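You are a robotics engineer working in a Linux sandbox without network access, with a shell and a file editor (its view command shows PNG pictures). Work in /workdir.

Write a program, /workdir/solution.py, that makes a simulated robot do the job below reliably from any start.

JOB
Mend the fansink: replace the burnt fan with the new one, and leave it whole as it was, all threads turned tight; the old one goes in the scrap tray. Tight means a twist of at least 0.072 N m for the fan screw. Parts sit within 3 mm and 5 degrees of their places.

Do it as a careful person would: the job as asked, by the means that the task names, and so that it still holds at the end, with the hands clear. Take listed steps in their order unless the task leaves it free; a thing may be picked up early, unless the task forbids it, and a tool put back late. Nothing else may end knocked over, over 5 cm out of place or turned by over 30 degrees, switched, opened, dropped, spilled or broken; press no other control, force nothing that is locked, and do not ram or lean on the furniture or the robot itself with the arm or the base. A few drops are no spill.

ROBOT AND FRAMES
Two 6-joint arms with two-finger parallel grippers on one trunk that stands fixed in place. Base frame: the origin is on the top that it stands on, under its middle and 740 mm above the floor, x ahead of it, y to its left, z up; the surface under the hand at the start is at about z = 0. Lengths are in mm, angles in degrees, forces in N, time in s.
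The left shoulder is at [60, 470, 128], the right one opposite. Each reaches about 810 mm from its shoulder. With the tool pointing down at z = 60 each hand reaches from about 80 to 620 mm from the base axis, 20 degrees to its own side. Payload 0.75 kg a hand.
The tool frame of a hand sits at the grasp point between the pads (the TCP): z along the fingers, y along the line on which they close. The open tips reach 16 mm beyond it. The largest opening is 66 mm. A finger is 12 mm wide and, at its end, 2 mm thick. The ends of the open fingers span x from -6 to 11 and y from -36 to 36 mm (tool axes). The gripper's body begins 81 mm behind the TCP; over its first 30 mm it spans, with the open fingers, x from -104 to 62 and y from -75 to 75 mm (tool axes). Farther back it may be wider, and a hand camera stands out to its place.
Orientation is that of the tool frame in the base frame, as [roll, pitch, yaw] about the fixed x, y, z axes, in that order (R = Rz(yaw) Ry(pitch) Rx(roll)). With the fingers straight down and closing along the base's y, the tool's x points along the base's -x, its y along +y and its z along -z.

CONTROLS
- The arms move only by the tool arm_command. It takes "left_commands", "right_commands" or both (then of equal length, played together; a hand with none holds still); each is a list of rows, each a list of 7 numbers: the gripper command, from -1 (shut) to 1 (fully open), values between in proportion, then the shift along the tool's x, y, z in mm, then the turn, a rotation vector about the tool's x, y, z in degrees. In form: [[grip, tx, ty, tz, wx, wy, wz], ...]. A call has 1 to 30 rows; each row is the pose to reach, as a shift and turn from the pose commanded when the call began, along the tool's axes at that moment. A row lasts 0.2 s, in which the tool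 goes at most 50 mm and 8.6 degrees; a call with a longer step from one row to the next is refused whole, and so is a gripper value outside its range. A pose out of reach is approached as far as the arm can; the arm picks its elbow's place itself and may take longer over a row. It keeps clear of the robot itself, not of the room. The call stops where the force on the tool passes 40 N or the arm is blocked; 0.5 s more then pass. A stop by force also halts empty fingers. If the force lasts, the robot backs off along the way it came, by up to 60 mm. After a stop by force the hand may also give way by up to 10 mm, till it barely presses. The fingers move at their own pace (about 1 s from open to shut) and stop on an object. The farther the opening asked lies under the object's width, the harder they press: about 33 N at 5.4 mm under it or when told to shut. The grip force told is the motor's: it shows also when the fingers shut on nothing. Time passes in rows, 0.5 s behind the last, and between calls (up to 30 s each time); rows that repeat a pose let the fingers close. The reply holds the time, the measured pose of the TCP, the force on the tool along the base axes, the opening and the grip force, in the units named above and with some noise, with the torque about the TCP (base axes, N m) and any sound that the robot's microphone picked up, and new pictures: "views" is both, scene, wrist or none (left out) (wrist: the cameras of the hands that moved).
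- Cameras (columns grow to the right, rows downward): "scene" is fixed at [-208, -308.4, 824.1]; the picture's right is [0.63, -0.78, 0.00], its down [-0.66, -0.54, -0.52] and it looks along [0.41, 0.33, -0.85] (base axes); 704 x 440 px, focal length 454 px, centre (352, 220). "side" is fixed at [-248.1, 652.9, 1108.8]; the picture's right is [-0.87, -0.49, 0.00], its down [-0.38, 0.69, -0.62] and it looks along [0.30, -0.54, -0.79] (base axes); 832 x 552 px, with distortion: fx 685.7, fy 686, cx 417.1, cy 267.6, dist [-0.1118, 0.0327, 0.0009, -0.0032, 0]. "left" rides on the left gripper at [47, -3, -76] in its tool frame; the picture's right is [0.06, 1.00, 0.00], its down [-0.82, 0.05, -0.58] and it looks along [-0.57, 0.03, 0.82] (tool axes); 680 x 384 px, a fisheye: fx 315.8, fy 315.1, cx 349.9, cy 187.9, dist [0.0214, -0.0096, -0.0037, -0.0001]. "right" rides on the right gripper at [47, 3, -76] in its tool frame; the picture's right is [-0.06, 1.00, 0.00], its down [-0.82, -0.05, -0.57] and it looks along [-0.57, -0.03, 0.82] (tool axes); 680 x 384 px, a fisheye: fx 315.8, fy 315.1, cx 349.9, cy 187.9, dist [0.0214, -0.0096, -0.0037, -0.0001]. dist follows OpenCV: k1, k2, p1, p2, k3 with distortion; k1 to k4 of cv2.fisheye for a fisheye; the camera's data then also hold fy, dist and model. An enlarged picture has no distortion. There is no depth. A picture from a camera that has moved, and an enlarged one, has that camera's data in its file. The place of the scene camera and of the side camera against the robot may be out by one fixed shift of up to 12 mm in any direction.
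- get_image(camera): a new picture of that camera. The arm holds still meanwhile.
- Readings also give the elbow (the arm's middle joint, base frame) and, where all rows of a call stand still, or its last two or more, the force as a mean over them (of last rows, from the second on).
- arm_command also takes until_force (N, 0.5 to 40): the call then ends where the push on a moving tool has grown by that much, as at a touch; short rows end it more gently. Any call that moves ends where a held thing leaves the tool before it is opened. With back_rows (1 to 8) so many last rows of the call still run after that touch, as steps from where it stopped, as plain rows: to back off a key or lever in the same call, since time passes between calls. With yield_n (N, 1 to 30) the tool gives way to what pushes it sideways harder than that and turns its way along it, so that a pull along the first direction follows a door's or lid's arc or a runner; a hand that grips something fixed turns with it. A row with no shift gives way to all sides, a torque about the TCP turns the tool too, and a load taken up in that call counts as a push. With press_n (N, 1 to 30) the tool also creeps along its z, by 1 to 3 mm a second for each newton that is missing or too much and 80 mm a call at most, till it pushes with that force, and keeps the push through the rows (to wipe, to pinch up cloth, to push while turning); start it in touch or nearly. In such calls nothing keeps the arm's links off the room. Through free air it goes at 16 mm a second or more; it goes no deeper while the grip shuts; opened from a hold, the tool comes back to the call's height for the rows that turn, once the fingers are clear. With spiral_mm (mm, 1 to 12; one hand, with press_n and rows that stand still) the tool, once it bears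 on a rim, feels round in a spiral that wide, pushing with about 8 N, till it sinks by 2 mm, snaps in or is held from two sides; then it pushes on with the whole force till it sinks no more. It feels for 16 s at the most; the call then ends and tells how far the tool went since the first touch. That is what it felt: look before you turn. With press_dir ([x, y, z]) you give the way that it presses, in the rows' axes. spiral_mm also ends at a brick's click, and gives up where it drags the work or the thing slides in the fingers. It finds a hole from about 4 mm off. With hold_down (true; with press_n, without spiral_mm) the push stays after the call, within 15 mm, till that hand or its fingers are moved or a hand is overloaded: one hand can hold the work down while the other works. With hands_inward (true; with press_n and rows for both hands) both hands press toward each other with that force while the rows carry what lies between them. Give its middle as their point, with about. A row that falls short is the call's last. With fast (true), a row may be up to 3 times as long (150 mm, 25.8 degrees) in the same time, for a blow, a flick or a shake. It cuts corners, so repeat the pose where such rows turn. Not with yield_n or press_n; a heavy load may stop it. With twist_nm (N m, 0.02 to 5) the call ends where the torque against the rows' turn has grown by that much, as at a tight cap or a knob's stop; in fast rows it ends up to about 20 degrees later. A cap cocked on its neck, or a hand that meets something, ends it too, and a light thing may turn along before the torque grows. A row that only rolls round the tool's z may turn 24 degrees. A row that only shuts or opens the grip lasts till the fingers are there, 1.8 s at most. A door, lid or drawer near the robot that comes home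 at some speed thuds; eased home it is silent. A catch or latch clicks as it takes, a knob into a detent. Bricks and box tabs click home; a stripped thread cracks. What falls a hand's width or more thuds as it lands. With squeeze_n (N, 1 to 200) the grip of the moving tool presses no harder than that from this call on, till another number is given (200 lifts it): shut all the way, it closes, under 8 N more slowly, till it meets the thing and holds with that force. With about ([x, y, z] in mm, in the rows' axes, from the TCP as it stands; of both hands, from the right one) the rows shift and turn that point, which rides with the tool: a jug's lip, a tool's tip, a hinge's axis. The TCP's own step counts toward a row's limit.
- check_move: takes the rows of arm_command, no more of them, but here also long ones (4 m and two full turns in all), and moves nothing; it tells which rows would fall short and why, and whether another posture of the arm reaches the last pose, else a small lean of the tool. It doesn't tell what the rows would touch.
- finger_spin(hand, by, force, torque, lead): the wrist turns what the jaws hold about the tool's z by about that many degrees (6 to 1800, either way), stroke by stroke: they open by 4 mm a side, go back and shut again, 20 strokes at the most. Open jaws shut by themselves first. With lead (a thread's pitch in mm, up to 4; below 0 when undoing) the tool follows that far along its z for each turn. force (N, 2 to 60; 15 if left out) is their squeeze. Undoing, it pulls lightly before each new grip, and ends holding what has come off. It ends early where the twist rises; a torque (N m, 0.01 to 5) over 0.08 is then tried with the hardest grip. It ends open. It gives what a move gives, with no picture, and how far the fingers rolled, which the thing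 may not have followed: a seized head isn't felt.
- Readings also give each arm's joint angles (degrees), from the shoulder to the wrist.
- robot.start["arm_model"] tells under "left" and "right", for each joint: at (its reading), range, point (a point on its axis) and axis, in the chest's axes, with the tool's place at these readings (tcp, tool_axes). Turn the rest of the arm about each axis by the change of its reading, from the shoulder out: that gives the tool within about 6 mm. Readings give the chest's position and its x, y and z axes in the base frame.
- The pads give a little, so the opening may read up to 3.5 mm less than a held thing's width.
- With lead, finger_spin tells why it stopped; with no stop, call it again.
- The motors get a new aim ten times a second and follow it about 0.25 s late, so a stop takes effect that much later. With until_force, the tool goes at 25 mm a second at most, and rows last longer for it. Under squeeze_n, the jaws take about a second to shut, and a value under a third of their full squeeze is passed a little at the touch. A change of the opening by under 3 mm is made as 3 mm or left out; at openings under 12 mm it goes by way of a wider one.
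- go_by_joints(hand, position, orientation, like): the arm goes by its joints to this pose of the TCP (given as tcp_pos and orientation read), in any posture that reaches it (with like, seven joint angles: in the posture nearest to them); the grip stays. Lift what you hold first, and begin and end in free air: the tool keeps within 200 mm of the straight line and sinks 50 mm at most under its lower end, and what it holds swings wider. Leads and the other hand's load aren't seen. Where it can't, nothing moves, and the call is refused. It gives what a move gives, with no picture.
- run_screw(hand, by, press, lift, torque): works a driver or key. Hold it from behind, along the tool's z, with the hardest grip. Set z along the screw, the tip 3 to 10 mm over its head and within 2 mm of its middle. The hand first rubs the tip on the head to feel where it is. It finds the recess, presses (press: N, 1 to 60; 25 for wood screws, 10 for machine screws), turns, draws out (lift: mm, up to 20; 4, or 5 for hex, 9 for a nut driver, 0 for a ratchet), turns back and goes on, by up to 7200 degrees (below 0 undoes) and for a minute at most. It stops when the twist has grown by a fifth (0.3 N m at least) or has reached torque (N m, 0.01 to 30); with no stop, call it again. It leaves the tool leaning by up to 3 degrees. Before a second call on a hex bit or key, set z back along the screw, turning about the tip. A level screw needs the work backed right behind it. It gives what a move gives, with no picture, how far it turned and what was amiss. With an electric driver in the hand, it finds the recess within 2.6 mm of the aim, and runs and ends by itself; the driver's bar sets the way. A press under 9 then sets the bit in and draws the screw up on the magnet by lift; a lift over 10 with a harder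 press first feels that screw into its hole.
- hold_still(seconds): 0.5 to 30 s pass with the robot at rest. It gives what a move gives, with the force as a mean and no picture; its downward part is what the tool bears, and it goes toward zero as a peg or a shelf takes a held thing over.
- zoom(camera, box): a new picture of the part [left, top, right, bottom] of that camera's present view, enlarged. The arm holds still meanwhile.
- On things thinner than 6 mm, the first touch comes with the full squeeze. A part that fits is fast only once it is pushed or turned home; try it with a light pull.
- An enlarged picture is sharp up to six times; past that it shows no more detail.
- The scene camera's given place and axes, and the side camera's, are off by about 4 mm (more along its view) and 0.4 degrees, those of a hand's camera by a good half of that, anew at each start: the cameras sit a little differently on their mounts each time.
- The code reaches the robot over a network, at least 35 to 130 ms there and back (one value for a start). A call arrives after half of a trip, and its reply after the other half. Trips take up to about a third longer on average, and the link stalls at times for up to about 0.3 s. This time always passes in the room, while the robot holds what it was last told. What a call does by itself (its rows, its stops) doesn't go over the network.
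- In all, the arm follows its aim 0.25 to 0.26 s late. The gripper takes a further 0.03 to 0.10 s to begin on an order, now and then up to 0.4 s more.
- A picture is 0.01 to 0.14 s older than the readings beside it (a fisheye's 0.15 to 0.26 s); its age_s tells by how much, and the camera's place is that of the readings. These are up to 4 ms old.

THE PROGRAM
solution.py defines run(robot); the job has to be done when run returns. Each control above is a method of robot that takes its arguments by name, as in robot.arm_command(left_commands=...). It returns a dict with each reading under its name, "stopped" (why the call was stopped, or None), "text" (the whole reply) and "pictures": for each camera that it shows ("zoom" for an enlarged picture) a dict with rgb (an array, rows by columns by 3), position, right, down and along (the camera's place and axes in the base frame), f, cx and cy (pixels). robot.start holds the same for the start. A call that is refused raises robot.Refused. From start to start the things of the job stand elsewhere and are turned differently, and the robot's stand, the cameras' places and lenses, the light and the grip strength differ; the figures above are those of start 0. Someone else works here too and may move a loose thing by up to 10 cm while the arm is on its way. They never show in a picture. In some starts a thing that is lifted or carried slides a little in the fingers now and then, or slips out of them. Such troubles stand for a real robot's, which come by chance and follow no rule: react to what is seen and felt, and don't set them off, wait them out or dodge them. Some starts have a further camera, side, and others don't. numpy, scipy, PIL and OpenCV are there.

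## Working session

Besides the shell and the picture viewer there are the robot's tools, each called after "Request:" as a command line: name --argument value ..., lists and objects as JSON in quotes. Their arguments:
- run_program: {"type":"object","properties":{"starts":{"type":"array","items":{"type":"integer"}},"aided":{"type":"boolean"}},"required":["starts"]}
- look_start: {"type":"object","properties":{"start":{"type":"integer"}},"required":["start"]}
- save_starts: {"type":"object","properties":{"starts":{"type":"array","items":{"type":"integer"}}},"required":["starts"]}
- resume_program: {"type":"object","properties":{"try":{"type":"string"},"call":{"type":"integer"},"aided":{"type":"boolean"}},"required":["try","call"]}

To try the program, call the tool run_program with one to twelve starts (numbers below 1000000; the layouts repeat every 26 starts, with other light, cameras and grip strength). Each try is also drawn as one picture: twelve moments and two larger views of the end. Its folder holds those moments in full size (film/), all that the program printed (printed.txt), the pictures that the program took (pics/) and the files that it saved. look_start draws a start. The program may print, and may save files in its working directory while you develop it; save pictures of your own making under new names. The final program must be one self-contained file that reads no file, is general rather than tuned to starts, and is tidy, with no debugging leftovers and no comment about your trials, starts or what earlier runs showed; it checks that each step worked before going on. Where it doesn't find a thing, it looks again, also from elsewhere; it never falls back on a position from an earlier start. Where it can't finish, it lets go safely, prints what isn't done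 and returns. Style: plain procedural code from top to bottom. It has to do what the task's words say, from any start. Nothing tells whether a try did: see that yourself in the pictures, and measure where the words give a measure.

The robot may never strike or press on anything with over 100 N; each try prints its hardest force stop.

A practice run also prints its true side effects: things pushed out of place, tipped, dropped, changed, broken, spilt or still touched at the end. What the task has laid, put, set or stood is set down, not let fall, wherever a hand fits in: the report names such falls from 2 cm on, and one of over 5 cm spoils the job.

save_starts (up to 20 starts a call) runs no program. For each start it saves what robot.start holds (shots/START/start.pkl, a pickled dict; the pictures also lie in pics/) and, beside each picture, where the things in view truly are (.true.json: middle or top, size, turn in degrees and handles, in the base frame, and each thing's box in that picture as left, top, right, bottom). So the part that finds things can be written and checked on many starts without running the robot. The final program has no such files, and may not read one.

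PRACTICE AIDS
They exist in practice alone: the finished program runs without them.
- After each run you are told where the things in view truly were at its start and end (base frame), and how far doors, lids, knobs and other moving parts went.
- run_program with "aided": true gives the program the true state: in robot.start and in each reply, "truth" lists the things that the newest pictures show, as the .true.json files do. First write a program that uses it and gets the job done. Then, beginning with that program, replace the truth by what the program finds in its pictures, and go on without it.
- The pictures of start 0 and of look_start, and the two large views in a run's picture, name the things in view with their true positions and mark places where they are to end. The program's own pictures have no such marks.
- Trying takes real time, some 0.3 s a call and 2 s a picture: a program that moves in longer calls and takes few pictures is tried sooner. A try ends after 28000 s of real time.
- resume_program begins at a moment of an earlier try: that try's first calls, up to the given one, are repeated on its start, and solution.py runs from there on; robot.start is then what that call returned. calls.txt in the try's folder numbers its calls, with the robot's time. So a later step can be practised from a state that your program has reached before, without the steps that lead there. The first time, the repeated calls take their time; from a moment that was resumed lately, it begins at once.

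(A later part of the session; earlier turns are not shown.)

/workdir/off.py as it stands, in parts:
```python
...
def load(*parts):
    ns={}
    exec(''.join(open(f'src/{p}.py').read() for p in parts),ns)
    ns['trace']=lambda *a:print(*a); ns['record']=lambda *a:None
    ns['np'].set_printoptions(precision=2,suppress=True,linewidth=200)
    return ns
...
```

Request:
run_program --starts '[164,165,166,167,168,169,170,171,172,173,174,175]'

```text
start 164: the program ran to its end; ended at 776 s after 643 calls; force stops 0; side effects: none; picture: runs/080_start164/film.png
truly, at the start (base frame, mm): server heat sink middle [110.0, 0.0, 39.0], turned -90.0 degrees; new fan middle [91.0, -159.0, 13.0], turned -95.0 degrees; finger guard middle [110.0, 0.0, 66.0], turned -90.0 degrees; fan screw middle [86.0, 24.0, 54.0], turned -90.0 degrees; fan screw middle [134.0, -25.0, 54.0], turned -90.0 degrees; burnt fan middle [110.0, 0.0, 51.0], turned -90.0 degrees; scrap tray top [48.0, 204.0, 4.0], turned -112.0 degrees; cold plate leaflet middle [343.0, -212.0, 133.0], turned 92.0 degrees; fansink leaflet middle [347.0, 253.0, 133.0], turned -75.0 degrees; copper base plate middle [580.0, -160.0, 9.0], turned 90.0 degrees; dust cap middle [535.0, 171.0, 10.0], turned 90.0 degrees; manifold block middle [580.0, -305.0, 8.0], turned 90.0 degrees; short cross screwdriver middle [-10.0, -233.0, 69.0], turned -90.0 degrees; scrap tray middle [48.0, 204.0, 18.0], turned -112.0 degrees; hex driver middle [602.0, 340.0, 69.0], turned 90.0 degrees; hose fitting middle [615.0, 176.0, 23.0], turned 90.0 degrees
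truly, at the end (base frame, mm): server heat sink middle [110.0, 0.0, 39.0], turned -90.0 degrees; new fan middle [110.0, 0.0, 50.0], turned -90.0 degrees; finger guard middle [110.0, 0.0, 66.0], turned -90.0 degrees; fan screw middle [85.0, 24.0, 54.0], turned 110.0 degrees; fan screw middle [134.0, -25.0, 54.0], turned 95.0 degrees; burnt fan middle [47.0, 204.0, 17.0], turned -90.0 degrees; scrap tray top [48.0, 204.0, 4.0], turned -112.0 degrees; short cross screwdriver middle [-11.0, -231.0, 69.0], turned -89.0 degrees; scrap tray middle [48.0, 204.0, 18.0], turned -112.0 degrees; cold plate leaflet middle [343.0, -212.0, 133.0], turned 92.0 degrees; fansink leaflet middle [347.0, 253.0, 133.0], turned -75.0 degrees
The fansink is mended.

start 165: the program ran to its end; ended at 893 s after 725 calls; force stops 0; side effects: none; picture: runs/080_start165/film.png
truly, at the start (base frame, mm): server heat sink middle [110.0, 0.0, 39.0], turned -90.0 degrees; new fan middle [127.0, -178.0, 13.0], turned -139.0 degrees; finger guard middle [110.0, 0.0, 66.0], turned -90.0 degrees; burnt fan middle [110.0, 0.0, 51.0], turned -90.0 degrees; fansink leaflet middle [310.0, 336.0, 133.0], turned -80.0 degrees; dust cap middle [535.0, 229.0, 10.0], turned 90.0 degrees; dust cap middle [535.0, 171.0, 10.0], turned 90.0 degrees; hex driver middle [601.0, 341.0, 69.0], turned 90.0 degrees; hose fitting middle [615.0, 224.0, 23.0], turned 90.0 degrees; hose fitting middle [615.0, 176.0, 23.0], turned 90.0 degrees; cold plate leaflet middle [336.0, -210.0, 133.0], turned 90.0 degrees; manifold block middle [580.0, -305.0, 8.0], turned 90.0 degrees; socket screw middle [695.0, 215.0, 18.0], turned 90.0 degrees; socket screw middle [695.0, 245.0, 18.0], turned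 90.0 degrees; socket screw middle [695.0, 185.0, 18.0], turned 90.0 degrees; socket screw middle [695.0, 155.0, 18.0], turned 90.0 degrees
truly, at the end (base frame, mm): server heat sink middle [110.0, 0.0, 39.0], turned -90.0 degrees; new fan middle [109.0, 0.0, 50.0], turned -90.0 degrees; finger guard middle [110.0, 0.0, 66.0], turned -90.0 degrees; fan screw middle [85.0, 24.0, 54.0], turned 107.0 degrees; fan screw middle [134.0, -25.0, 54.0], turned 116.0 degrees; burnt fan middle [16.0, 175.0, 17.0], turned -90.0 degrees; scrap tray top [8.0, 173.0, 4.0], turned -80.0 degrees; short cross screwdriver middle [-10.0, -232.0, 69.0], turned -90.0 degrees; fansink leaflet middle [310.0, 336.0, 133.0], turned -80.0 degrees; scrap tray middle [8.0, 173.0, 18.0], turned -80.0 degrees; cold plate leaflet middle [336.0, -210.0, 133.0], turned 90.0 degrees
The fansink is mended.

start 166: the program ran to its end; ended at 783 s after 660 calls; force stops 0; side effects: none; picture: runs/080_start166/film.png
truly, at the start (base frame, mm): server heat sink middle [110.0, -50.0, 39.0], turned -90.0 degrees; new fan middle [134.0, -285.0, 13.0], turned -27.0 degrees; finger guard middle [110.0, -50.0, 66.0], turned -90.0 degrees; burnt fan middle [110.0, -50.0, 51.0], turned -90.0 degrees; scrap tray top [72.0, 170.0, 4.0], turned -60.0 degrees; cold plate leaflet middle [343.0, -262.0, 133.0], turned 91.0 degrees; fansink leaflet middle [303.0, 244.0, 133.0], turned -94.0 degrees; hex driver middle [602.0, 290.0, 69.0], turned 90.0 degrees; manifold block middle [580.0, -355.0, 8.0], turned 90.0 degrees; short cross screwdriver middle [-10.0, -283.0, 69.0], turned -90.0 degrees; dust cap middle [535.0, 179.0, 10.0], turned 90.0 degrees
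truly, at the end (base frame, mm): server heat sink middle [110.0, -50.0, 39.0], turned -90.0 degrees; new fan middle [110.0, -50.0, 50.0], turned -90.0 degrees; finger guard middle [110.0, -50.0, 66.0], turned -90.0 degrees; fan screw middle [85.0, -26.0, 54.0], turned 116.0 degrees; fan screw middle [134.0, -75.0, 54.0], turned 114.0 degrees; burnt fan middle [75.0, 169.0, 17.0], turned -90.0 degrees; scrap tray top [72.0, 170.0, 4.0], turned -60.0 degrees; short cross screwdriver middle [-10.0, -280.0, 69.0], turned -90.0 degrees; fansink leaflet middle [303.0, 244.0, 133.0], turned -94.0 degrees; scrap tray middle [72.0, 170.0, 18.0], turned -60.0 degrees; cold plate leaflet middle [343.0, -262.0, 133.0], turned 91.0 degrees
The fansink is mended.

start 167: the program ran to its end; ended at 824 s after 649 calls; force stops 0; side effects: none; picture: runs/080_start167/film.png
truly, at the start (base frame, mm): server heat sink middle [110.0, 0.0, 39.0], turned -90.0 degrees; new fan middle [114.0, -269.0, 13.0], turned 38.0 degrees; finger guard middle [110.0, 0.0, 66.0], turned -90.0 degrees; fan screw middle [86.0, 24.0, 54.0], turned -90.0 degrees; fan screw middle [134.0, -25.0, 54.0], turned -90.0 degrees; burnt fan middle [110.0, 0.0, 51.0], turned -90.0 degrees; scrap tray top [60.0, 229.0, 4.0], turned -112.0 degrees; cold plate leaflet middle [336.0, -210.0, 133.0], turned 90.0 degrees; fansink leaflet middle [298.0, 258.0, 133.0], turned -93.0 degrees; dust cap middle [535.0, 171.0, 10.0], turned 90.0 degrees; dust cap middle [535.0, 229.0, 10.0], turned 90.0 degrees; copper base plate middle [580.0, -160.0, 9.0], turned 90.0 degrees; hose fitting middle [615.0, 176.0, 23.0], turned 90.0 degrees; hose fitting middle [615.0, 224.0, 23.0], turned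 90.0 degrees; manifold block middle [580.0, -305.0, 8.0], turned 90.0 degrees; hex driver middle [602.0, 340.0, 69.0], turned 90.0 degrees
truly, at the end (base frame, mm): server heat sink middle [110.0, 0.0, 39.0], turned -90.0 degrees; new fan middle [110.0, 0.0, 50.0], turned -90.0 degrees; finger guard middle [110.0, 0.0, 66.0], turned -90.0 degrees; fan screw middle [85.0, 24.0, 54.0], turned 119.0 degrees; fan screw middle [134.0, -25.0, 54.0], turned 115.0 degrees; burnt fan middle [67.0, 230.0, 17.0], turned -90.0 degrees; scrap tray top [60.0, 229.0, 4.0], turned -112.0 degrees; short cross screwdriver middle [-10.0, -230.0, 69.0], turned -90.0 degrees; fansink leaflet middle [298.0, 258.0, 133.0], turned -93.0 degrees; scrap tray middle [60.0, 229.0, 18.0], turned -112.0 degrees; cold plate leaflet middle [336.0, -210.0, 133.0], turned 90.0 degrees
The fansink is mended.

start 168: the program ran to its end; ended at 853 s after 690 calls; force stops 0; side effects: none; picture: runs/080_start168/film.png
truly, at the start (base frame, mm): server heat sink middle [110.0, 0.0, 39.0], turned -90.0 degrees; new fan middle [165.0, -188.0, 13.0], turned 69.0 degrees; finger guard middle [110.0, 0.0, 66.0], turned -90.0 degrees; burnt fan middle [110.0, 0.0, 51.0], turned -90.0 degrees; scrap tray top [30.0, 239.0, 4.0], turned -103.0 degrees; cold plate leaflet middle [336.0, -210.0, 133.0], turned 90.0 degrees; fansink leaflet middle [291.0, 347.0, 133.0], turned -101.0 degrees; dust cap middle [535.0, 229.0, 10.0], turned 90.0 degrees; dust cap middle [535.0, 171.0, 10.0], turned 90.0 degrees; hex driver middle [602.0, 340.0, 69.0], turned 90.0 degrees; hose fitting middle [615.0, 224.0, 23.0], turned 90.0 degrees; hose fitting middle [615.0, 176.0, 23.0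], turned 90.0 degrees; copper base plate middle [580.0, -160.0, 9.0], turned 90.0 degrees; manifold block middle [580.0, -305.0, 8.0], turned 90.0 degrees; scrap tray middle [30.0, 239.0, 18.0], turned -103.0 degrees; short cross screwdriver middle [-10.0, -233.0, 69.0], turned -90.0 degrees
truly, at the end (base frame, mm): server heat sink middle [110.0, 0.0, 39.0], turned -90.0 degrees; new fan middle [110.0, 0.0, 50.0], turned -90.0 degrees; finger guard middle [110.0, 0.0, 66.0], turned -90.0 degrees; fan screw middle [86.0, 24.0, 54.0], turned 118.0 degrees; fan screw middle [134.0, -25.0, 54.0], turned 117.0 degrees; burnt fan middle [25.0, 237.0, 17.0], turned -90.0 degrees; scrap tray top [30.0, 239.0, 4.0], turned -103.0 degrees; short cross screwdriver middle [-11.0, -230.0, 69.0], turned -91.0 degrees; fansink leaflet middle [291.0, 347.0, 133.0], turned -101.0 degrees; scrap tray middle [30.0, 239.0, 18.0], turned -103.0 degrees; cold plate leaflet middle [336.0, -210.0, 133.0], turned 90.0 degrees
The fansink is mended.

start 169: the program ran to its end; ended at 799 s after 665 calls; force stops 0; side effects: none; picture: runs/080_start169/film.png
truly, at the start (base frame, mm): server heat sink middle [110.0, 0.0, 39.0], turned -90.0 degrees; new fan middle [112.0, -232.0, 13.0], turned -136.0 degrees; finger guard middle [110.0, 0.0, 66.0], turned -90.0 degrees; fan screw middle [134.0, -25.0, 54.0], turned -90.0 degrees; burnt fan middle [110.0, 0.0, 51.0], turned -90.0 degrees; scrap tray top [13.0, 253.0, 4.0], turned -91.0 degrees; cold plate leaflet middle [336.0, -210.0, 133.0], turned 90.0 degrees; fansink leaflet middle [337.0, 247.0, 133.0], turned -80.0 degrees; copper base plate middle [580.0, -160.0, 9.0], turned 90.0 degrees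; short cross screwdriver middle [-10.0, -233.0, 69.0], turned -90.0 degrees; hex driver middle [601.0, 341.0, 69.0], turned 90.0 degrees; manifold block middle [580.0, -305.0, 8.0], turned 90.0 degrees; hose fitting middle [615.0, 176.0, 23.0], turned 90.0 degrees; hose fitting middle [615.0, 224.0, 23.0], turned 90.0 degrees; scrap tray middle [13.0, 253.0, 18.0], turned -91.0 degrees; fibre gasket middle [685.0, -160.0, 18.0], turned 90.0 degrees
truly, at the end (base frame, mm): server heat sink middle [110.0, 0.0, 39.0], turned -90.0 degrees; new fan middle [110.0, -1.0, 50.0], turned -90.0 degrees; finger guard middle [110.0, -1.0, 66.0], turned -90.0 degrees; fan screw middle [85.0, 24.0, 54.0], turned 114.0 degrees; fan screw middle [134.0, -25.0, 54.0], turned 125.0 degrees; burnt fan middle [11.0, 253.0, 17.0], turned -90.0 degrees; scrap tray top [13.0, 253.0, 4.0], turned -91.0 degrees; short cross screwdriver middle [-10.0, -230.0, 69.0], turned -90.0 degrees; scrap tray middle [13.0, 253.0, 18.0], turned -91.0 degrees; fansink leaflet middle [337.0, 247.0, 133.0], turned -80.0 degrees; cold plate leaflet middle [336.0, -210.0, 133.0], turned 90.0 degrees
The fansink is mended.

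start 170: the program ran to its end; ended at 773 s after 653 calls; force stops 0; side effects: none; picture: runs/080_start170/film.png
truly, at the start (base frame, mm): server heat sink middle [110.0, 0.0, 39.0], turned -90.0 degrees; new fan middle [119.0, -133.0, 13.0], turned 170.0 degrees; finger guard middle [110.0, 0.0, 66.0], turned -90.0 degrees; fan screw middle [134.0, -25.0, 54.0], turned -90.0 degrees; burnt fan middle [110.0, 0.0, 51.0], turned -90.0 degrees; scrap tray top [106.0, 186.0, 4.0], turned -89.0 degrees; cold plate leaflet middle [336.0, -210.0, 133.0], turned 90.0 degrees; fansink leaflet middle [325.0, 282.0, 133.0], turned -88.0 degrees; copper base plate middle [580.0, -160.0, 9.0], turned 90.0 degrees; manifold block middle [580.0, -305.0, 8.0], turned 90.0 degrees; scrap tray middle [106.0, 186.0, 18.0], turned -89.0 degrees; fibre gasket middle [685.0, -160.0, 18.0], turned 90.0 degrees; dust cap middle [535.0, 171.0, 10.0], turned 90.0 degrees; dust cap middle [535.0, 229.0, 10.0], turned 90.0 degrees; hex driver middle [602.0, 340.0, 69.0], turned 90.0 degrees; skived fin insert middle [695.0, -25.0, 7.0], turned 90.0 degrees
truly, at the end (base frame, mm): server heat sink middle [110.0, 0.0, 39.0], turned -90.0 degrees; new fan middle [110.0, 0.0, 50.0], turned -90.0 degrees; finger guard middle [110.0, 0.0, 66.0], turned -90.0 degrees; fan screw middle [85.0, 24.0, 54.0], turned 114.0 degrees; fan screw middle [134.0, -25.0, 54.0], turned 117.0 degrees; burnt fan middle [112.0, 186.0, 17.0], turned -90.0 degrees; scrap tray top [106.0, 186.0, 4.0], turned -89.0 degrees; short cross screwdriver middle [-10.0, -230.0, 69.0], turned -90.0 degrees; fansink leaflet middle [325.0, 282.0, 133.0], turned -88.0 degrees; scrap tray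 middle [106.0, 186.0, 18.0], turned -89.0 degrees; cold plate leaflet middle [336.0, -210.0, 133.0], turned 90.0 degrees
The fansink is mended.

start 171: the program ran to its end; ended at 913 s after 760 calls; force stops 0; side effects: none; picture: runs/080_start171/film.png
truly, at the start (base frame, mm): server heat sink middle [110.0, 0.0, 39.0], turned -90.0 degrees; new fan middle [95.0, -197.0, 13.0], turned -79.0 degrees; finger guard middle [110.0, 0.0, 66.0], turned -90.0 degrees; fan screw middle [86.0, 24.0, 54.0], turned -90.0 degrees; fan screw middle [134.0, -25.0, 54.0], turned -90.0 degrees; burnt fan middle [110.0, 0.0, 51.0], turned -90.0 degrees; scrap tray top [7.0, 257.0, 4.0], turned -106.0 degrees; cold plate leaflet middle [335.0, -208.0, 133.0], turned 90.0 degrees; fansink leaflet middle [284.0, 320.0, 133.0], turned -97.0 degrees; dust cap middle [535.0, 171.0, 10.0], turned 90.0 degrees; dust cap middle [535.0, 229.0, 10.0], turned 90.0 degrees; hose fitting middle [615.0, 176.0, 23.0], turned 90.0 degrees; hex driver middle [602.0, 340.0, 69.0], turned 90.0 degrees; hose fitting middle [615.0, 224.0, 23.0], turned 90.0 degrees; copper base plate middle [580.0, -160.0, 9.0], turned 90.0 degrees; socket screw middle [695.0, 155.0, 18.0], turned 90.0 degrees
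truly, at the end (base frame, mm): server heat sink middle [110.0, 0.0, 39.0], turned -90.0 degrees; new fan middle [109.0, 0.0, 50.0], turned -90.0 degrees; finger guard middle [110.0, 0.0, 66.0], turned -90.0 degrees; fan screw middle [85.0, 24.0, 54.0], turned 58.0 degrees; fan screw middle [134.0, -25.0, 54.0], turned 122.0 degrees; burnt fan middle [10.0, 255.0, 17.0], turned -90.0 degrees; scrap tray top [7.0, 257.0, 4.0], turned -106.0 degrees; short cross screwdriver middle [-11.0, -231.0, 69.0], turned -90.0 degrees; fansink leaflet middle [284.0, 320.0, 133.0], turned -97.0 degrees; scrap tray middle [7.0, 257.0, 18.0], turned -106.0 degrees; cold plate leaflet middle [335.0, -208.0, 133.0], turned 90.0 degrees
The fansink is mended.

start 172: the simulator could not run this start; take another

start 173: the program ran to its end; ended at 811 s after 678 calls; force stops 0; side effects: none; picture: runs/080_start173/film.png
truly, at the start (base frame, mm): server heat sink middle [110.0, 0.0, 39.0], turned -90.0 degrees; new fan middle [176.0, -150.0, 13.0], turned -115.0 degrees; finger guard middle [110.0, 0.0, 66.0], turned -90.0 degrees; fan screw middle [86.0, 24.0, 54.0], turned -90.0 degrees; fan screw middle [134.0, -25.0, 54.0], turned -90.0 degrees; burnt fan middle [110.0, 0.0, 51.0], turned -90.0 degrees; scrap tray top [2.0, 195.0, 4.0], turned -87.0 degrees; cold plate leaflet middle [336.0, -210.0, 133.0], turned 90.0 degrees; fansink leaflet middle [298.0, 317.0, 133.0], turned -96.0 degrees; copper base plate middle [580.0, -160.0, 9.0], turned 90.0 degrees; dust cap middle [535.0, 171.0, 10.0], turned 90.0 degrees; dust cap middle [535.0, 229.0, 10.0], turned 90.0 degrees; hex driver middle [602.0, 340.0, 69.0], turned 90.0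 degrees; manifold block middle [580.0, -305.0, 8.0], turned 90.0 degrees; hose fitting middle [615.0, 176.0, 23.0], turned 90.0 degrees; hose fitting middle [615.0, 224.0, 23.0], turned 90.0 degrees
truly, at the end (base frame, mm): server heat sink middle [110.0, 0.0, 39.0], turned -90.0 degrees; new fan middle [110.0, 0.0, 50.0], turned -90.0 degrees; finger guard middle [110.0, 0.0, 66.0], turned -90.0 degrees; fan screw middle [85.0, 24.0, 54.0], turned 115.0 degrees; fan screw middle [134.0, -25.0, 54.0], turned 59.0 degrees; burnt fan middle [2.0, 195.0, 17.0], turned -91.0 degrees; scrap tray top [2.0, 195.0, 4.0], turned -87.0 degrees; short cross screwdriver middle [-10.0, -233.0, 69.0], turned -90.0 degrees; fansink leaflet middle [298.0, 317.0, 133.0], turned -96.0 degrees; cold plate leaflet middle [336.0, -210.0, 133.0], turned 90.0 degrees; scrap tray middle [2.0, 195.0, 18.0], turned -87.0 degrees
The fansink is mended.

start 174: the program ran to its end; ended at 770 s after 652 calls; force stops 0; side effects: none; picture: runs/080_start174/film.png
truly, at the start (base frame, mm): server heat sink middle [110.0, -50.0, 39.0], turned -90.0 degrees; new fan middle [144.0, -185.0, 13.0], turned 48.0 degrees; finger guard middle [110.0, -50.0, 66.0], turned -90.0 degrees; fan screw middle [85.0, -26.0, 54.0], turned -90.0 degrees; fan screw middle [134.0, -75.0, 54.0], turned -90.0 degrees; burnt fan middle [110.0, -50.0, 51.0], turned -90.0 degrees; scrap tray top [92.0, 199.0, 4.0], turned -116.0 degrees; cold plate leaflet middle [342.0, -262.0, 133.0], turned 91.0 degrees; fansink leaflet middle [311.0, 259.0, 133.0], turned -91.0 degrees; scrap tray middle [92.0, 199.0, 18.0], turned -116.0 degrees; dust cap middle [535.0, 121.0, 10.0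], turned 90.0 degrees; short cross screwdriver middle [-10.0, -283.0, 69.0], turned -90.0 degrees; dust cap middle [535.0, 179.0, 10.0], turned 90.0 degrees; copper base plate middle [580.0, -210.0, 9.0], turned 90.0 degrees; hose fitting middle [615.0, 126.0, 23.0], turned 90.0 degrees; hose fitting middle [615.0, 174.0, 23.0], turned 90.0 degrees
truly, at the end (base frame, mm): server heat sink middle [110.0, -50.0, 39.0], turned -90.0 degrees; new fan middle [110.0, -50.0, 50.0], turned -90.0 degrees; finger guard middle [110.0, -50.0, 66.0], turned -90.0 degrees; fan screw middle [85.0, -26.0, 54.0], turned 110.0 degrees; fan screw middle [134.0, -75.0, 54.0], turned 133.0 degrees; burnt fan middle [99.0, 197.0, 17.0], turned -89.0 degrees; scrap tray top [92.0, 199.0, 4.0], turned -116.0 degrees; short cross screwdriver middle [-10.0, -282.0, 69.0], turned -90.0 degrees; fansink leaflet middle [311.0, 259.0, 133.0], turned -91.0 degrees; scrap tray middle [92.0, 199.0, 18.0], turned -116.0 degrees; cold plate leaflet middle [342.0, -262.0, 133.0], turned 91.0 degrees
The fansink is mended.

start 175: the program ran to its end; ended at 842 s after 706 calls; force stops 0; side effects: none; picture: runs/080_start175/film.png
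truly, at the start (base frame, mm): server heat sink middle [110.0, 0.0, 39.0], turned -90.0 degrees; new fan middle [67.0, -248.0, 13.0], turned -16.0 degrees; finger guard middle [110.0, 0.0, 66.0], turned -90.0 degrees; fan screw middle [85.0, 24.0, 54.0], turned -90.0 degrees; fan screw middle [134.0, -25.0, 54.0], turned -90.0 degrees; burnt fan middle [110.0, 0.0, 51.0], turned -90.0 degrees; scrap tray top [45.0, 205.0, 4.0], turned -65.0 degrees; fansink leaflet middle [316.0, 294.0, 133.0], turned -74.0 degrees; cold plate leaflet middle [336.0, -210.0, 133.0], turned 90.0 degrees; dust cap middle [535.0, 171.0, 10.0], turned 90.0 degrees; manifold block middle [580.0, -305.0, 8.0], turned 90.0 degrees; hose fitting middle [615.0, 176.0, 23.0], turned 90.0 degrees; scrap tray middle [45.0, 205.0, 18.0], turned -65.0 degrees; hose fitting middle [615.0, 224.0, 23.0], turned 90.0 degrees; hex driver middle [601.0, 341.0, 69.0], turned 90.0 degrees; copper base plate middle [580.0, -160.0, 9.0], turned 90.0 degrees
truly, at the end (base frame, mm): server heat sink middle [110.0, 0.0, 39.0], turned -90.0 degrees; new fan middle [109.0, -1.0, 50.0], turned -90.0 degrees; finger guard middle [109.0, 0.0, 66.0], turned -90.0 degrees; fan screw middle [85.0, 24.0, 54.0], turned 62.0 degrees; fan screw middle [134.0, -25.0, 54.0], turned 118.0 degrees; burnt fan middle [50.0, 203.0, 17.0], turned -91.0 degrees; scrap tray top [45.0, 205.0, 4.0], turned -65.0 degrees; short cross screwdriver middle [-8.0, -230.0, 69.0], turned -90.0 degrees; fansink leaflet middle [316.0, 294.0, 133.0], turned -74.0 degrees; scrap tray middle [45.0, 205.0, 18.0], turned -65.0 degrees; cold plate leaflet middle [336.0, -210.0, 133.0], turned 90.0 degrees
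The fansink is mended.
```

```bash
cd /workdir && python3 blocks.py 080; cat runs/080_start171/printed.txt | head -20; ls runs/080_start171; cat blocks.py
```

```text
080_start164 VW[6]jVjjjjllljWrrrjjjjlll[14]Wrrrrjjjjjjjrrrrj
080_start165 VW[6]jVjjjjllljWrrjjWrrrjjjjjjjjjjlll[14]Wrrrrjjjjjjjrrrrj
080_start166 VWW[6]jVjjjjllljWrrrjjjjlll[15]Wrrrrjjjjjjjrrrrj
080_start167 VW[6]jVjjjjllljWrrrjjjjlll[15]Wrrrrjjjjjjjrrrrj
080_start168 VW[6]jVjjjjllljWrrrjjjjlll[15]Wrrrrjjjjjjjrrrrj
080_start169 VW[6]jVjjjjllljWrrrjjjjlll[15]Wrrrrjjjjjjjrrrrj
080_start170 VW[6]jVjjjjllljWrjjjjjjlll[14]Wrrrrjjjjjjjrrrrj
080_start171 VW[6]jVjjjjllljWrrjjWrrrjjjjlll[17]Wrrrrjjjjjjjjrrrrj
080_start173 VW[6]jVjjjjllljWrrrjjjjlll[15]Wrrrrjjjjjjjrrrrj
080_start174 VW[6]jVjjjjllljWrrrjjjjlll[15]Wrrrrjjjjjjjrrrrj
080_start175 VWW[6]jVjjjjllljWrrrjjjjjjjjjjlll[16]Wrrrrjjjjjjjrrrrj
The fansink is mended.
calls.txt
film
film.png
pics
printed.txt
solution.py
import glob,json,sys,numpy as np
for d in sorted(sum([glob.glob(f'runs/{r}_start*') for r in sys.argv[1:]],[])):
    seq=[]
    for p in sorted(glob.glob(d+'/pics/*zoom*.json')):
        j=json.load(open(p))
        if 'position' not in j: continue
        # the hand that took it: its camera's tilt of "right" differs in sign
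        r,dn,a=map(np.array,(j['right'],j['down'],j['along']))
        seq.append((j['position'],j['f']))
    # mark by height/side: W = survey, c = head close-up, l = near left of jig, r = right of it, j = jig
    s=''
    for (x,y,z),f in seq:
        s+= 'c' if f>1500 else ('W' if y<0 else 'V') if f<300 else 'l' if y>100 else 'r' if y<-125 else 'j'
    import re
    print(d[5:],re.sub(r'[cj]*c[cj]*?c(?=j*[^cj])|[cj]*c[cj]*$',lambda m:'[%d]'%m.group(0).count('c'),s))
```

View /workdir/runs/080_start171/film.png

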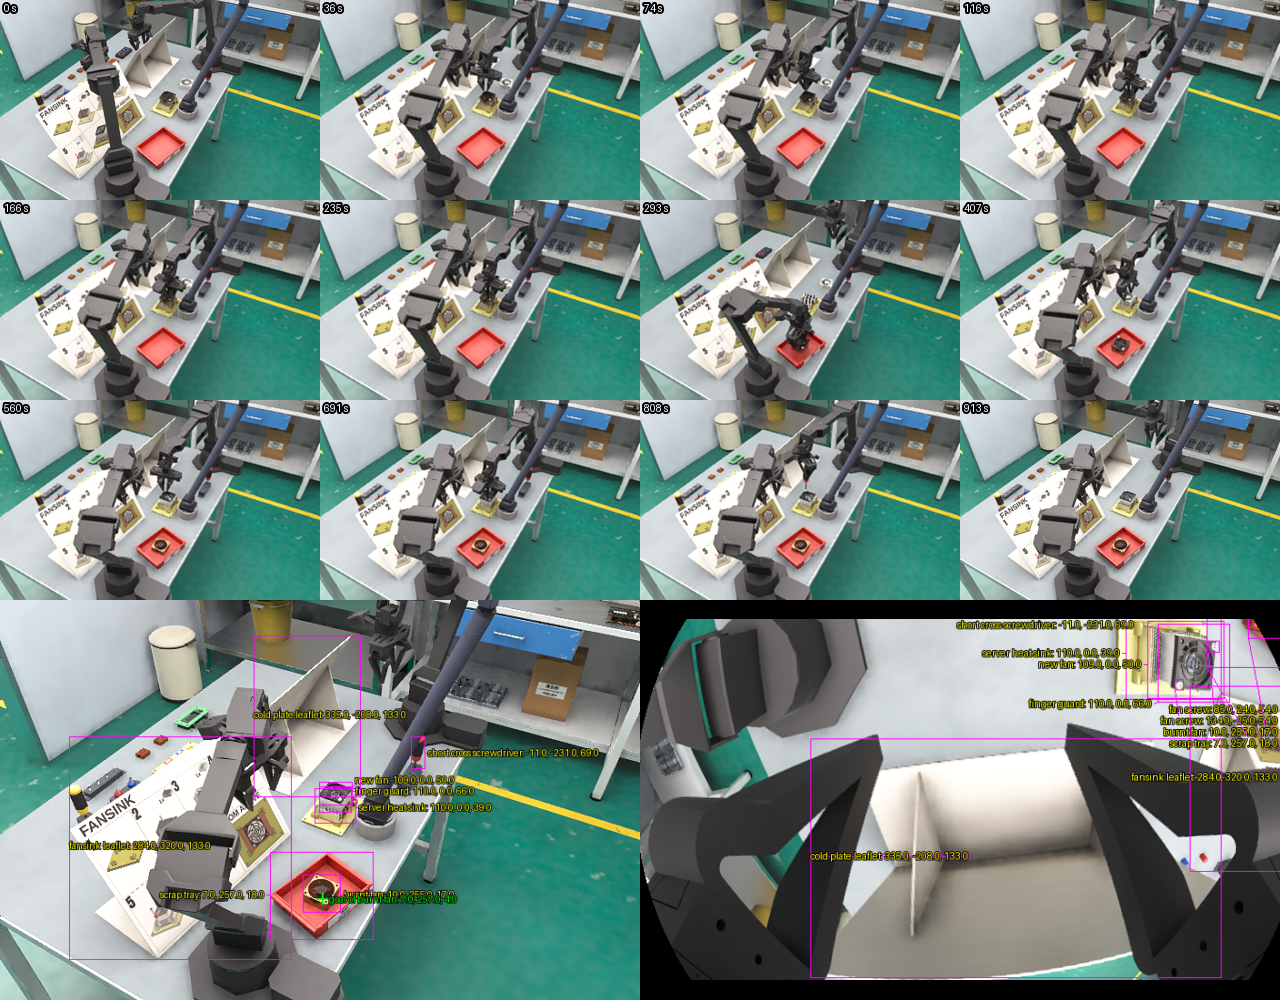

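```bash
cd /workdir && sed -n 1,5p runs/080_start171/calls.txt | cut -c1-220; python3 - <<'E'
import glob,json,os
for s in (165,171,175):
    d=f'runs/080_start{s}'
    print(d)
    for p in sorted(glob.glob(d+'/pics/*zoom*.json')):
        j=json.load(open(p))
        if 'position' not in j or j['f']>1500: continue
        n=int(os.path.basename(p).split('_')[0])
        print('  ',os.path.basename(p),[round(v) for v in j['position']],round(j['f']))
E
```

```text
1 1.7 s arm_command
2 3.3 s arm_command
3 5.7 s arm_command
4 6.8 s hold_still
5 6.9 s zoom
runs/080_start165
   006_zoom.json [68, 220, 394] 264
   010_zoom.json [70, -212, 385] 264
   013_zoom.json [67, -4, 210] 445
   017_zoom.json [65, 2, 196] 445
   022_zoom.json [131, 22, 172] 445
   088_zoom.json [130, 23, 165] 445
   096_zoom.json [81, -24, 176] 445
   173_zoom.json [82, -23, 164] 445
   182_zoom.json [77, 21, 214] 445
   186_zoom.json [69, 226, 397] 264
   189_zoom.json [59, -7, 196] 445
   193_zoom.json [63, -5, 173] 445
   205_zoom.json [61, -6, 147] 445
   218_zoom.json [61, -4, 194] 445
   221_zoom.json [-33, 170, 183] 445
   224_zoom.json [-33, 166, 122] 445
   242_zoom.json [-36, 171, 188] 445
   248_zoom.json [63, 3, 183] 445
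   252_zoom.json [66, -217, 392] 264
   256_zoom.json [82, -175, 176] 445
   260_zoom.json [101, -143, 126] 445
   265_zoom.json [62, 2, 196] 445
   268_zoom.json [65, 4, 209] 445
   273_zoom.json [64, -216, 392] 264
   276_zoom.json [158, -269, 178] 445
   281_zoom.json [203, -198, 126] 445
   293_zoom.json [202, -197, 105] 445
   299_zoom.json [67, 2, 179] 445
   307_zoom.json [66, 1, 174] 445
   329_zoom.json [66, 1, 141] 445
   338_zoom.json [63, 2, 198] 445
   344_zoom.json [111, -44, 163] 445
   354_zoom.json [110, -44, 144] 445
   369_zoom.json [68, 2, 184] 445
   373_zoom.json [67, 2, 178] 445
   394_zoom.json [66, 1, 145] 445
   403_zoom.json [63, 2, 199] 445
   408_zoom.json [-36, 170, 189] 445
   412_zoom.json [-34, 169, 141] 445
   422_zoom.json [-33, 168, 127] 445
   434_zoom.json [60, -4, 198] 445
   437_zoom.json [61, -6, 205] 445
   444_zoom.json [61, -5, 197] 445
   463_zoom.json [61, -6, 161] 445
   470_zoom.json [59, -5, 204] 445
   475_zoom.json [64, 1, 198] 445
   480_zoom.json [129, 22, 172] 445
   533_zoom.json [130, 22, 161] 445
   568_zoom.json [130, 22, 164] 445
   576_zoom.json [80, -22, 177] 445
   621_zoom.json [81, -23, 162] 445
   646_zoom.json [80, -23, 164] 445
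   653_zoom.json [66, -214, 394] 264
   656_zoom.json [-46, -251, 261] 445
   660_zoom.json [-49, -260, 234] 445
   663_zoom.json [-48, -259, 177] 445
   671_zoom.json [-48, -258, 171] 445
   685_zoom.json [105, -57, 256] 445
   692_zoom.json [106, -59, 246] 445
   704_zoom.json [99, 9, 236] 445
   712_zoom.json [80, -21, 260] 445
   724_zoom.json [78, -24, 251] 445
   735_zoom.json [52, -8, 242] 445
   746_zoom.json [50, -10, 284] 445
   749_zoom.json [-44, -252, 217] 445
   757_zoom.json [-50, -254, 205] 445
   764_zoom.json [-50, -255, 194] 445
   774_zoom.json [-49, -257, 238] 445
   777_zoom.json [63, 4, 193] 445
runs/080_start171
   006_zoom.json [68, 220, 392] 264
   009_zoom.json [68, -219, 393] 264
   013_zoom.json [54, -15, 210] 445
   016_zoom.json [68, 1, 192] 445
   021_zoom.json [135, 20, 169] 445
   085_zoom.json [134, 19, 161] 445
   093_zoom.json [84, -26, 174] 445
   191_zoom.json [87, -25, 166] 445
   200_zoom.json [78, 15, 213] 445
   204_zoom.json [74, 239, 398] 264
   207_zoom.json [68, 1, 198] 445
   211_zoom.json [68, -2, 173] 445
   225_zoom.json [69, 0, 146] 445
   241_zoom.json [69, 3, 193] 445
   244_zoom.json [-33, 256, 181] 445
   248_zoom.json [-31, 255, 121] 445
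   266_zoom.json [-33, 259, 188] 445
   271_zoom.json [71, 2, 185] 445
   275_zoom.json [62, -213, 391] 264
   279_zoom.json [52, -197, 174] 445
   283_zoom.json [55, -208, 128] 445
   288_zoom.json [70, 0, 190] 445
   291_zoom.json [70, -2, 207] 445
   296_zoom.json [64, -212, 390] 264
   299_zoom.json [43, -256, 177] 445
   303_zoom.json [46, -267, 127] 445
   316_zoom.json [46, -268, 106] 445
   320_zoom.json [71, -2, 177] 445
   335_zoom.json [70, -4, 175] 445
   356_zoom.json [70, -4, 142] 445
   366_zoom.json [68, -2, 194] 445
   371_zoom.json [-33, 255, 190] 445
   375_zoom.json [-32, 254, 140] 445
   385_zoom.json [-32, 255, 126] 445
   396_zoom.json [66, 0, 197] 445
   399_zoom.json [69, -1, 201] 445
   404_zoom.json [69, 0, 197] 445
   424_zoom.json [69, 1, 161] 445
   431_zoom.json [67, 4, 204] 445
   437_zoom.json [69, -1, 195] 445
   441_zoom.json [136, 19, 170] 445
   500_zoom.json [135, 19, 159] 445
   526_zoom.json [135, 19, 173] 445
   556_zoom.json [135, 19, 160] 445
   564_zoom.json [84, -28, 175] 445
   616_zoom.json [86, -24, 163] 445
   665_zoom.json [85, -26, 162] 445
   672_zoom.json [66, -212, 394] 264
   675_zoom.json [-45, -255, 260] 445
   679_zoom.json [-46, -260, 232] 445
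   682_zoom.json [-46, -261, 175] 445
   687_zoom.json [-44, -262, 172] 445
   701_zoom.json [109, -58, 260] 445
   711_zoom.json [109, -63, 248] 445
   726_zoom.json [109, -64, 248] 445
   739_zoom.json [98, -1, 236] 445
   747_zoom.json [82, -25, 260] 445
   757_zoom.json [83, -24, 247] 445
   771_zoom.json [43, 29, 236] 445
   780_zoom.json [44, 26, 282] 445
   783_zoom.json [-40, -255, 212] 445
   792_zoom.json [-45, -257, 203] 445
   799_zoom.json [-46, -258, 193] 445
   810_zoom.json [-46, -260, 238] 445
   813_zoom.json [72, 0, 194] 445
runs/080_start175
   006_zoom.json [70, 221, 395] 264
   010_zoom.json [71, -213, 386] 264
   013_zoom.json [10, -279, 395] 264
   017_zoom.json [42, 6, 207] 445
   020_zoom.json [66, 5, 200] 445
   025_zoom.json [129, 24, 173] 445
   080_zoom.json [128, 24, 166] 445
   089_zoom.json [78, -23, 177] 445
   166_zoom.json [80, -23, 166] 445
   175_zoom.json [69, 26, 214] 445
   178_zoom.json [82, 224, 395] 264
   181_zoom.json [65, 1, 197] 445
   186_zoom.json [70, -1, 176] 445
   202_zoom.json [67, 0, 146] 445
   215_zoom.json [68, 3, 193] 445
   219_zoom.json [6, 204, 183] 445
   222_zoom.json [5, 204, 123] 445
   240_zoom.json [2, 206, 189] 445
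   246_zoom.json [60, 4, 184] 445
   250_zoom.json [70, -222, 395] 264
   253_zoom.json [17, -244, 177] 445
   257_zoom.json [22, -232, 131] 445
   272_zoom.json [24, -233, 108] 445
   277_zoom.json [66, 1, 181] 445
   285_zoom.json [65, 1, 178] 445
   306_zoom.json [65, 2, 145] 445
   315_zoom.json [62, 4, 201] 445
   321_zoom.json [108, -42, 163] 445
   331_zoom.json [108, -44, 144] 445
   347_zoom.json [65, 2, 186] 445
   352_zoom.json [64, 2, 179] 445
   370_zoom.json [65, 2, 145] 445
   379_zoom.json [61, 3, 199] 445
   384_zoom.json [4, 203, 192] 445
   388_zoom.json [7, 203, 138] 445
   398_zoom.json [6, 204, 126] 445
   410_zoom.json [65, -2, 197] 445
   413_zoom.json [67, -2, 198] 445
   419_zoom.json [67, 0, 197] 445
   443_zoom.json [67, 0, 161] 445
   451_zoom.json [66, 2, 201] 445
   456_zoom.json [60, 3, 199] 445
   460_zoom.json [130, 23, 175] 445
   512_zoom.json [130, 23, 164] 445
   546_zoom.json [129, 23, 164] 445
   553_zoom.json [80, -21, 176] 445
   593_zoom.json [80, -22, 165] 445
   634_zoom.json [79, -22, 164] 445
   642_zoom.json [67, -223, 397] 264
   645_zoom.json [-53, -252, 261] 445
   648_zoom.json [-55, -259, 238] 445
   651_zoom.json [-54, -257, 178] 445
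   656_zoom.json [-54, -257, 173] 445
   669_zoom.json [104, -56, 256] 445
   678_zoom.json [103, -59, 249] 445
   690_zoom.json [92, 8, 239] 445
   698_zoom.json [76, -20, 262] 445
   708_zoom.json [76, -21, 247] 445
   719_zoom.json [37, 30, 239] 445
   728_zoom.json [36, 26, 291] 445
   731_zoom.json [-47, -252, 214] 445
   738_zoom.json [-53, -253, 205] 445
   746_zoom.json [-54, -253, 194] 445
   757_zoom.json [-54, -255, 242] 445
   760_zoom.json [62, 4, 199] 445
```

```bash
cd /workdir && sed -n 1480,1748p solution.py
```

```text
    steps = np.arange(3.5, np.clip(facing_of(hand) - FACINGS[0], 4, 106), 3.5)
    stopped = command(hand, [row(hand, upright(0, 0, 0, by)) for by in steps], twist_nm=twist)["stopped"]
    hand["slack"] = np.zeros(6) if stopped else (aim - hand["q"]) * [1, 1, 1, 1, 1, 0]
    return "torque" in (stopped or "")


def twist_tight(hand, driver, top):
    """Turn until the bit bites, then to the full twist. Tells whether that came twice at nearly the same angle."""
    facings = []
    for twist in (BITE, TWIST, TWIST):
        bear_on_bit(hand, driver, top)
        if not turn_until(hand, twist):
            return False
        facings.append(facing_of(hand))
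    return facings[1] - facings[2] < 15


def drive_tight(hand, driver, jig, corner):
    """Tighten a screw. Tells whether the twist was reached with the bit in its recess."""
    facing = 265 if corner[1] > 0 else 235
    for _ in range(4):
        top = aim_at_screw(hand, driver, jig, corner, facing)
        if top is None:
            return False
        steer_bit(hand, driver, top - [0, 0, 0.5], facing, across=0.6, height=1.0, pace=2.0, tries=5)
        tight = twist_tight(hand, driver, top)
        see_driver(hand, driver)
        off = bit_of(hand, driver) - top
        steer_bit(hand, driver, top + [0, 0, 6], facing_of(hand), across=1.5, height=2.5, angle=2.0, tries=3)
        rise(hand, tip_of(hand)[2] + 12, step=6)
        if tight and norm(off[:2]) < 2.5 and -6 < off[2] < -1.5:
            return True
    return False


# ---------------------------------------------------------------- the job

def clear_the_bench(hand):
    """Rise over all that stands on the bench, drawing the hand in where the arm would not reach so high."""
    shoulder = hand["points"][0][:2]
    out = tip_of(hand)[:2] - shoulder
    move(hand, pointing_down((*(shoulder + out * min(1, 420 / norm(out))), 310), 180), step=25)


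def park(hand):
    rise(hand, 130)
    travel(hand, pointing_down((120, 270 if hand["name"] == "left" else -270, 250), 180))


def let_go(hand):
    """Lower what the hand holds until it rests, open the fingers and take them away."""
    if hand["grip"] < 0 and hand["width"] > 20:
        move(hand, shifted(tool(hand), (0, 0, -tip_of(hand)[2])), step=4, until_force=12)
    roll(hand, OPENING if hand["width"] > 20 else AROUND_HEAD)
    rise(hand, tip_of(hand)[2] + 30, step=6)
    park(hand)


def on_jig(hand, jig, model, z):
    """Look whether a part sits straight on the jig with its underside at z. Gives its pose, or None, and the view."""
    for height in (106, 122):
        view = over_jig(hand, jig, height)
        part, share = part_in(view, eye(hand, view), model, jig @ upright(0, 0, z), (8, 5, 3, 2, 2))
        off = gap(part, jig @ upright(0, 0, z))
        if share > 0.56 and norm(off[:3]) < 2.5 and norm(off[3:]) < 3:
            return levelled(part, z), view
    return None, view


def undo_screws(hand, jig):
    """Turn both screws out of their threads; they stay in their holes. Gives their corners."""
    guard, view = on_jig(hand, jig, guard_edges, FAN_TOP)
    if guard is None:
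        raise Trouble("no fansink sits in the jig")
    corners = screwed_corners(view, eye(hand, view), guard)
    for corner in corners:
        undo(hand, new_screw(jig, corner, 0.0))
    return corners


def place_in_tray(hand, load, tray):
    """A load's place in the middle of the tray; one that hangs askew comes down on its lowest edge."""
    level = upright(*tray[:2, 3], 0, yaw_of(load_at(hand, load)))
    place = eased(level @ inv(load["pose"]), 8) @ load["pose"]
    lowest = apply(place, (0, 0, load["bottom"]))[2] - HALF * np.abs(place[2, :2]).sum()
    return shifted(place, (0, 0, TRAY_FLOOR - lowest))


def carry_to_tray(hand, load, tray):
    """Set a load down in the middle of the tray. Gives the tray's pose."""
    for _ in range(4):
        carry(hand, load, place_in_tray(hand, load, tray), 70)
        view = without_load(hand, load, see_load(hand, load))
        if tray_is_at(view, eye(hand, view), tray):
            carry(hand, load, place_in_tray(hand, load, tray), 12, step=12)
            see_load(hand, load)
            steer(hand, load, place_in_tray(hand, load, tray), -2, across=3, height=1.0, angle=1.0, tries=3)
            release(hand, 22)
            return tray
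        tray = seek(hand, "scrap tray", tray_edges, (0,), 0.7, 180, lambda view: without_load(hand, load, view))[0]
    raise Trouble("the scrap tray is not where it was seen")


def sink_hangs_on(hand, load, jig):
    """Whether the heat sink's fins show right under the lifted fan, and not down in the jig."""
    view = without_load(hand, load, see_load(hand, load))
    locate(hand, jig, view, steady=True)
    sinks = [load_at(hand, load) @ upright(0, 0, -FAN_TOP - below) for below in (0, THREAD_DEPTH / 2, THREAD_DEPTH)]
    *hanging, in_jig = (part_in(view, eye(hand, view), fin_edges, sink, (4, 3, 2), SEATED)[1] for sink in [*sinks, jig])
    return max(hanging) > max(0.35, in_jig)


def scrap_old_fan(hand, jig):
    """Set the burnt fan, with the guard and the loose screws on it, in the tray.

    Gives where the guard lies, or None if all is back on the heat sink, where the screws catch their threads again.
    """
    over_jig(hand, jig, 125, 10, 30)
    tray = seek(hand, "scrap tray", tray_edges, (0,), 0.7, 180)[0]
    guard = seat = on_jig(hand, jig, guard_edges, FAN_TOP)[0]
    if guard is None:
        raise Trouble("the guard is not in its place")
    for _ in range(5):
        set_down = False
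        try:
            facing = plan_grasp(hand, guard, upright(*tray[:2, 3]), (), [])[0]
            load = take(hand, guard, guard_edges, (-FAN_HEIGHT, GUARD_HEIGHT), -12, facing)
            draw_off(hand, load, PIN_TOP - SINK_TOP + 3)
            rise(hand, PIN_TOP + 28)
            if sink_hangs_on(hand, load, jig):
                fit_on(hand, load, jig, seat, 20)
                return None
            tray, set_down = carry_to_tray(hand, load, tray), True
        except Lost:
            back_off(hand)
            if on_jig(hand, jig, guard_edges, FAN_TOP)[0] is not None:
                return None
        guard = find_guard(hand, jig, upright(*tray[:2, 3], FAN_HEIGHT + TRAY_FLOOR))
        if guard[2, 3] < FAN_HEIGHT - 5:
            raise Trouble("the guard has fallen off the burnt fan")
        if set_down and (np.abs(apply(inv(tray), guard[:3, 3])) < (45, 30, TRAY_RIM)).all():
            return guard
    raise Trouble("the burnt fan does not get into the tray")


def take_apart(left, right, jig):
    """Undo the screws and scrap the burnt fan. Gives the screws' corners and where the guard lies."""
    for _ in range(4):
        corners = undo_screws(right, jig)
        park(right)
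        guard = scrap_old_fan(left, jig)
        park(left)
        if guard is not None:
            return corners, guard
    raise Trouble("the burnt fan does not come off the heat sink")


def check_sink(hand, jig):
    view = over_jig(hand, jig, 95)
    if part_in(view, eye(hand, view), fin_edges, jig, (4, 3, 2), SEATED)[1] < 0.7:
        raise Trouble("the heat sink does not sit in its jig")


def fit_new_fan(hand, jig):
    """Put the new fan on the heat sink's pins, the same way round as the old one. Gives its pose there."""
    on_pins = None
    for _ in range(10):
        try:
            roll(hand, OPENING)
            fan, handles = find_new_fan(hand) if on_pins is None else (on_pins, [])
            if fan is None:
                set_right(hand, jig, find_tumbled(hand, jig, TUMBLED_FAN))
                continue
            facing, place = plan_grasp(hand, fan, jig @ upright(0, 0, SINK_TOP), (90, -90, 180), handles)
            load = take(hand, fan, fan_edges, (0, FAN_HEIGHT), 13, facing)
            if on_pins is not None:
                draw_off(hand, load, PIN_TOP - SINK_TOP + 3)
            rise(hand, PIN_TOP + 28)
            fit_on(hand, load, jig, place, PIN_TOP - SINK_TOP)
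        except Lost:
            back_off(hand)
        on_pins, view = on_jig(hand, jig, fan_edges, SINK_TOP)
        if on_pins is not None:
            on_pins = by_its_blades(view, eye(hand, view), on_pins)
            if abs(yaw_of(inv(jig) @ on_pins)) < 45:
                return on_pins
    raise Trouble("the new fan does not get onto the heat sink")


def screws_over_holes(hand, load, place, corners):
    """Carry the guard over its place. Gives that place, a quarter turn on if the screws would meet the pins."""
    carry(hand, load, place, SCREW_LENGTH + 2)
    view = see_load(hand, load)
    heads = screwed_corners(view, inv(load["pose"]) @ hand["mount"], np.eye(4))
    if norm(place[:2, :2] @ heads[0] - corners, axis=1).min() < HOLE:
        return place
    return max((place @ upright(0, 0, 0, yaw) for yaw in (90, -90)),
               key=lambda way: wrist_room(hand, way @ inv(load["pose"])))


def return_guard(hand, jig, guard, fan, corners):
    """Lift the guard, with the screws hanging in it, off the burnt fan and onto the new one."""
    for _ in range(4):
        try:
            guard = find_guard(hand, jig, guard)
            facing, place = plan_grasp(hand, guard, shifted(fan, (0, 0, FAN_HEIGHT)), (180,), [])
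            load = take(hand, guard, guard_edges, (0, GUARD_HEIGHT), 2.2, facing, play=0.6)
            draw_off(hand, load, 30)
            place = screws_over_holes(hand, load, place, corners)
            fit_on(hand, load, jig, place, SCREW_LENGTH - GUARD_HEIGHT)
        except Lost:
            back_off(hand)
        if on_jig(hand, jig, guard_edges, FAN_TOP)[0] is not None:
            return
    raise Trouble("the guard does not get onto the new fan")


def run_screws_in(hand, jig, corners):
    over_jig(hand, jig, 110)
    for corner in corners:
        run_in(hand, new_screw(jig, corner, THREAD_DEPTH))


def tighten_screws(hand, jig, corners):
    """Tighten the screws with the driver, which is put back and taken anew if it will not work."""
    loose = list(corners)
    for _ in range(4):
        driver = take_driver(hand)
        while loose and drive_tight(hand, driver, jig, loose[0]):
            loose.pop(0)
        put_driver_back(hand, driver)
        if not loose:
            return
    raise Trouble("a screw does not get tight")


def run(robot):
    left, right = new_hand(robot, "left"), new_hand(robot, "right")
    to_do = ["undo the screws and put the burnt fan in the scrap tray", "fit the new fan", "put the guard back",
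             "run the screws in", "tighten the screws and put the screwdriver back"]
    try:
        clear_the_bench(left)
        clear_the_bench(right)
        travel(left, lookouts(left)[0])
        calibrate_mount(left, look(left, WIDE_BOX))
        jig = find_jig(right)
        corners, guard = take_apart(left, right, jig)
        to_do.pop(0)
        check_sink(right, jig)
        fan = fit_new_fan(right, jig)
        to_do.pop(0)
        park(right)
        return_guard(left, jig, guard, fan, corners)
        to_do.pop(0)
        park(left)
        run_screws_in(right, jig, corners)
        to_do.pop(0)
        tighten_screws(right, jig, corners)
        if on_jig(right, jig, guard_edges, FAN_TOP)[0] is None:
            raise Trouble("the fansink does not sit straight in its jig")
        park(right)
        print("The fansink is mended.")
    except (Trouble, robot.Refused) as trouble:
        print(f"Stopped: {trouble}. Not done: {', '.join(to_do)}.")
        for hand in (left, right):
            try:
                let_go(hand)
            except (Trouble, robot.Refused) as trouble:
                print(f"The {hand['name']} hand could not be taken away: {trouble}.")
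```

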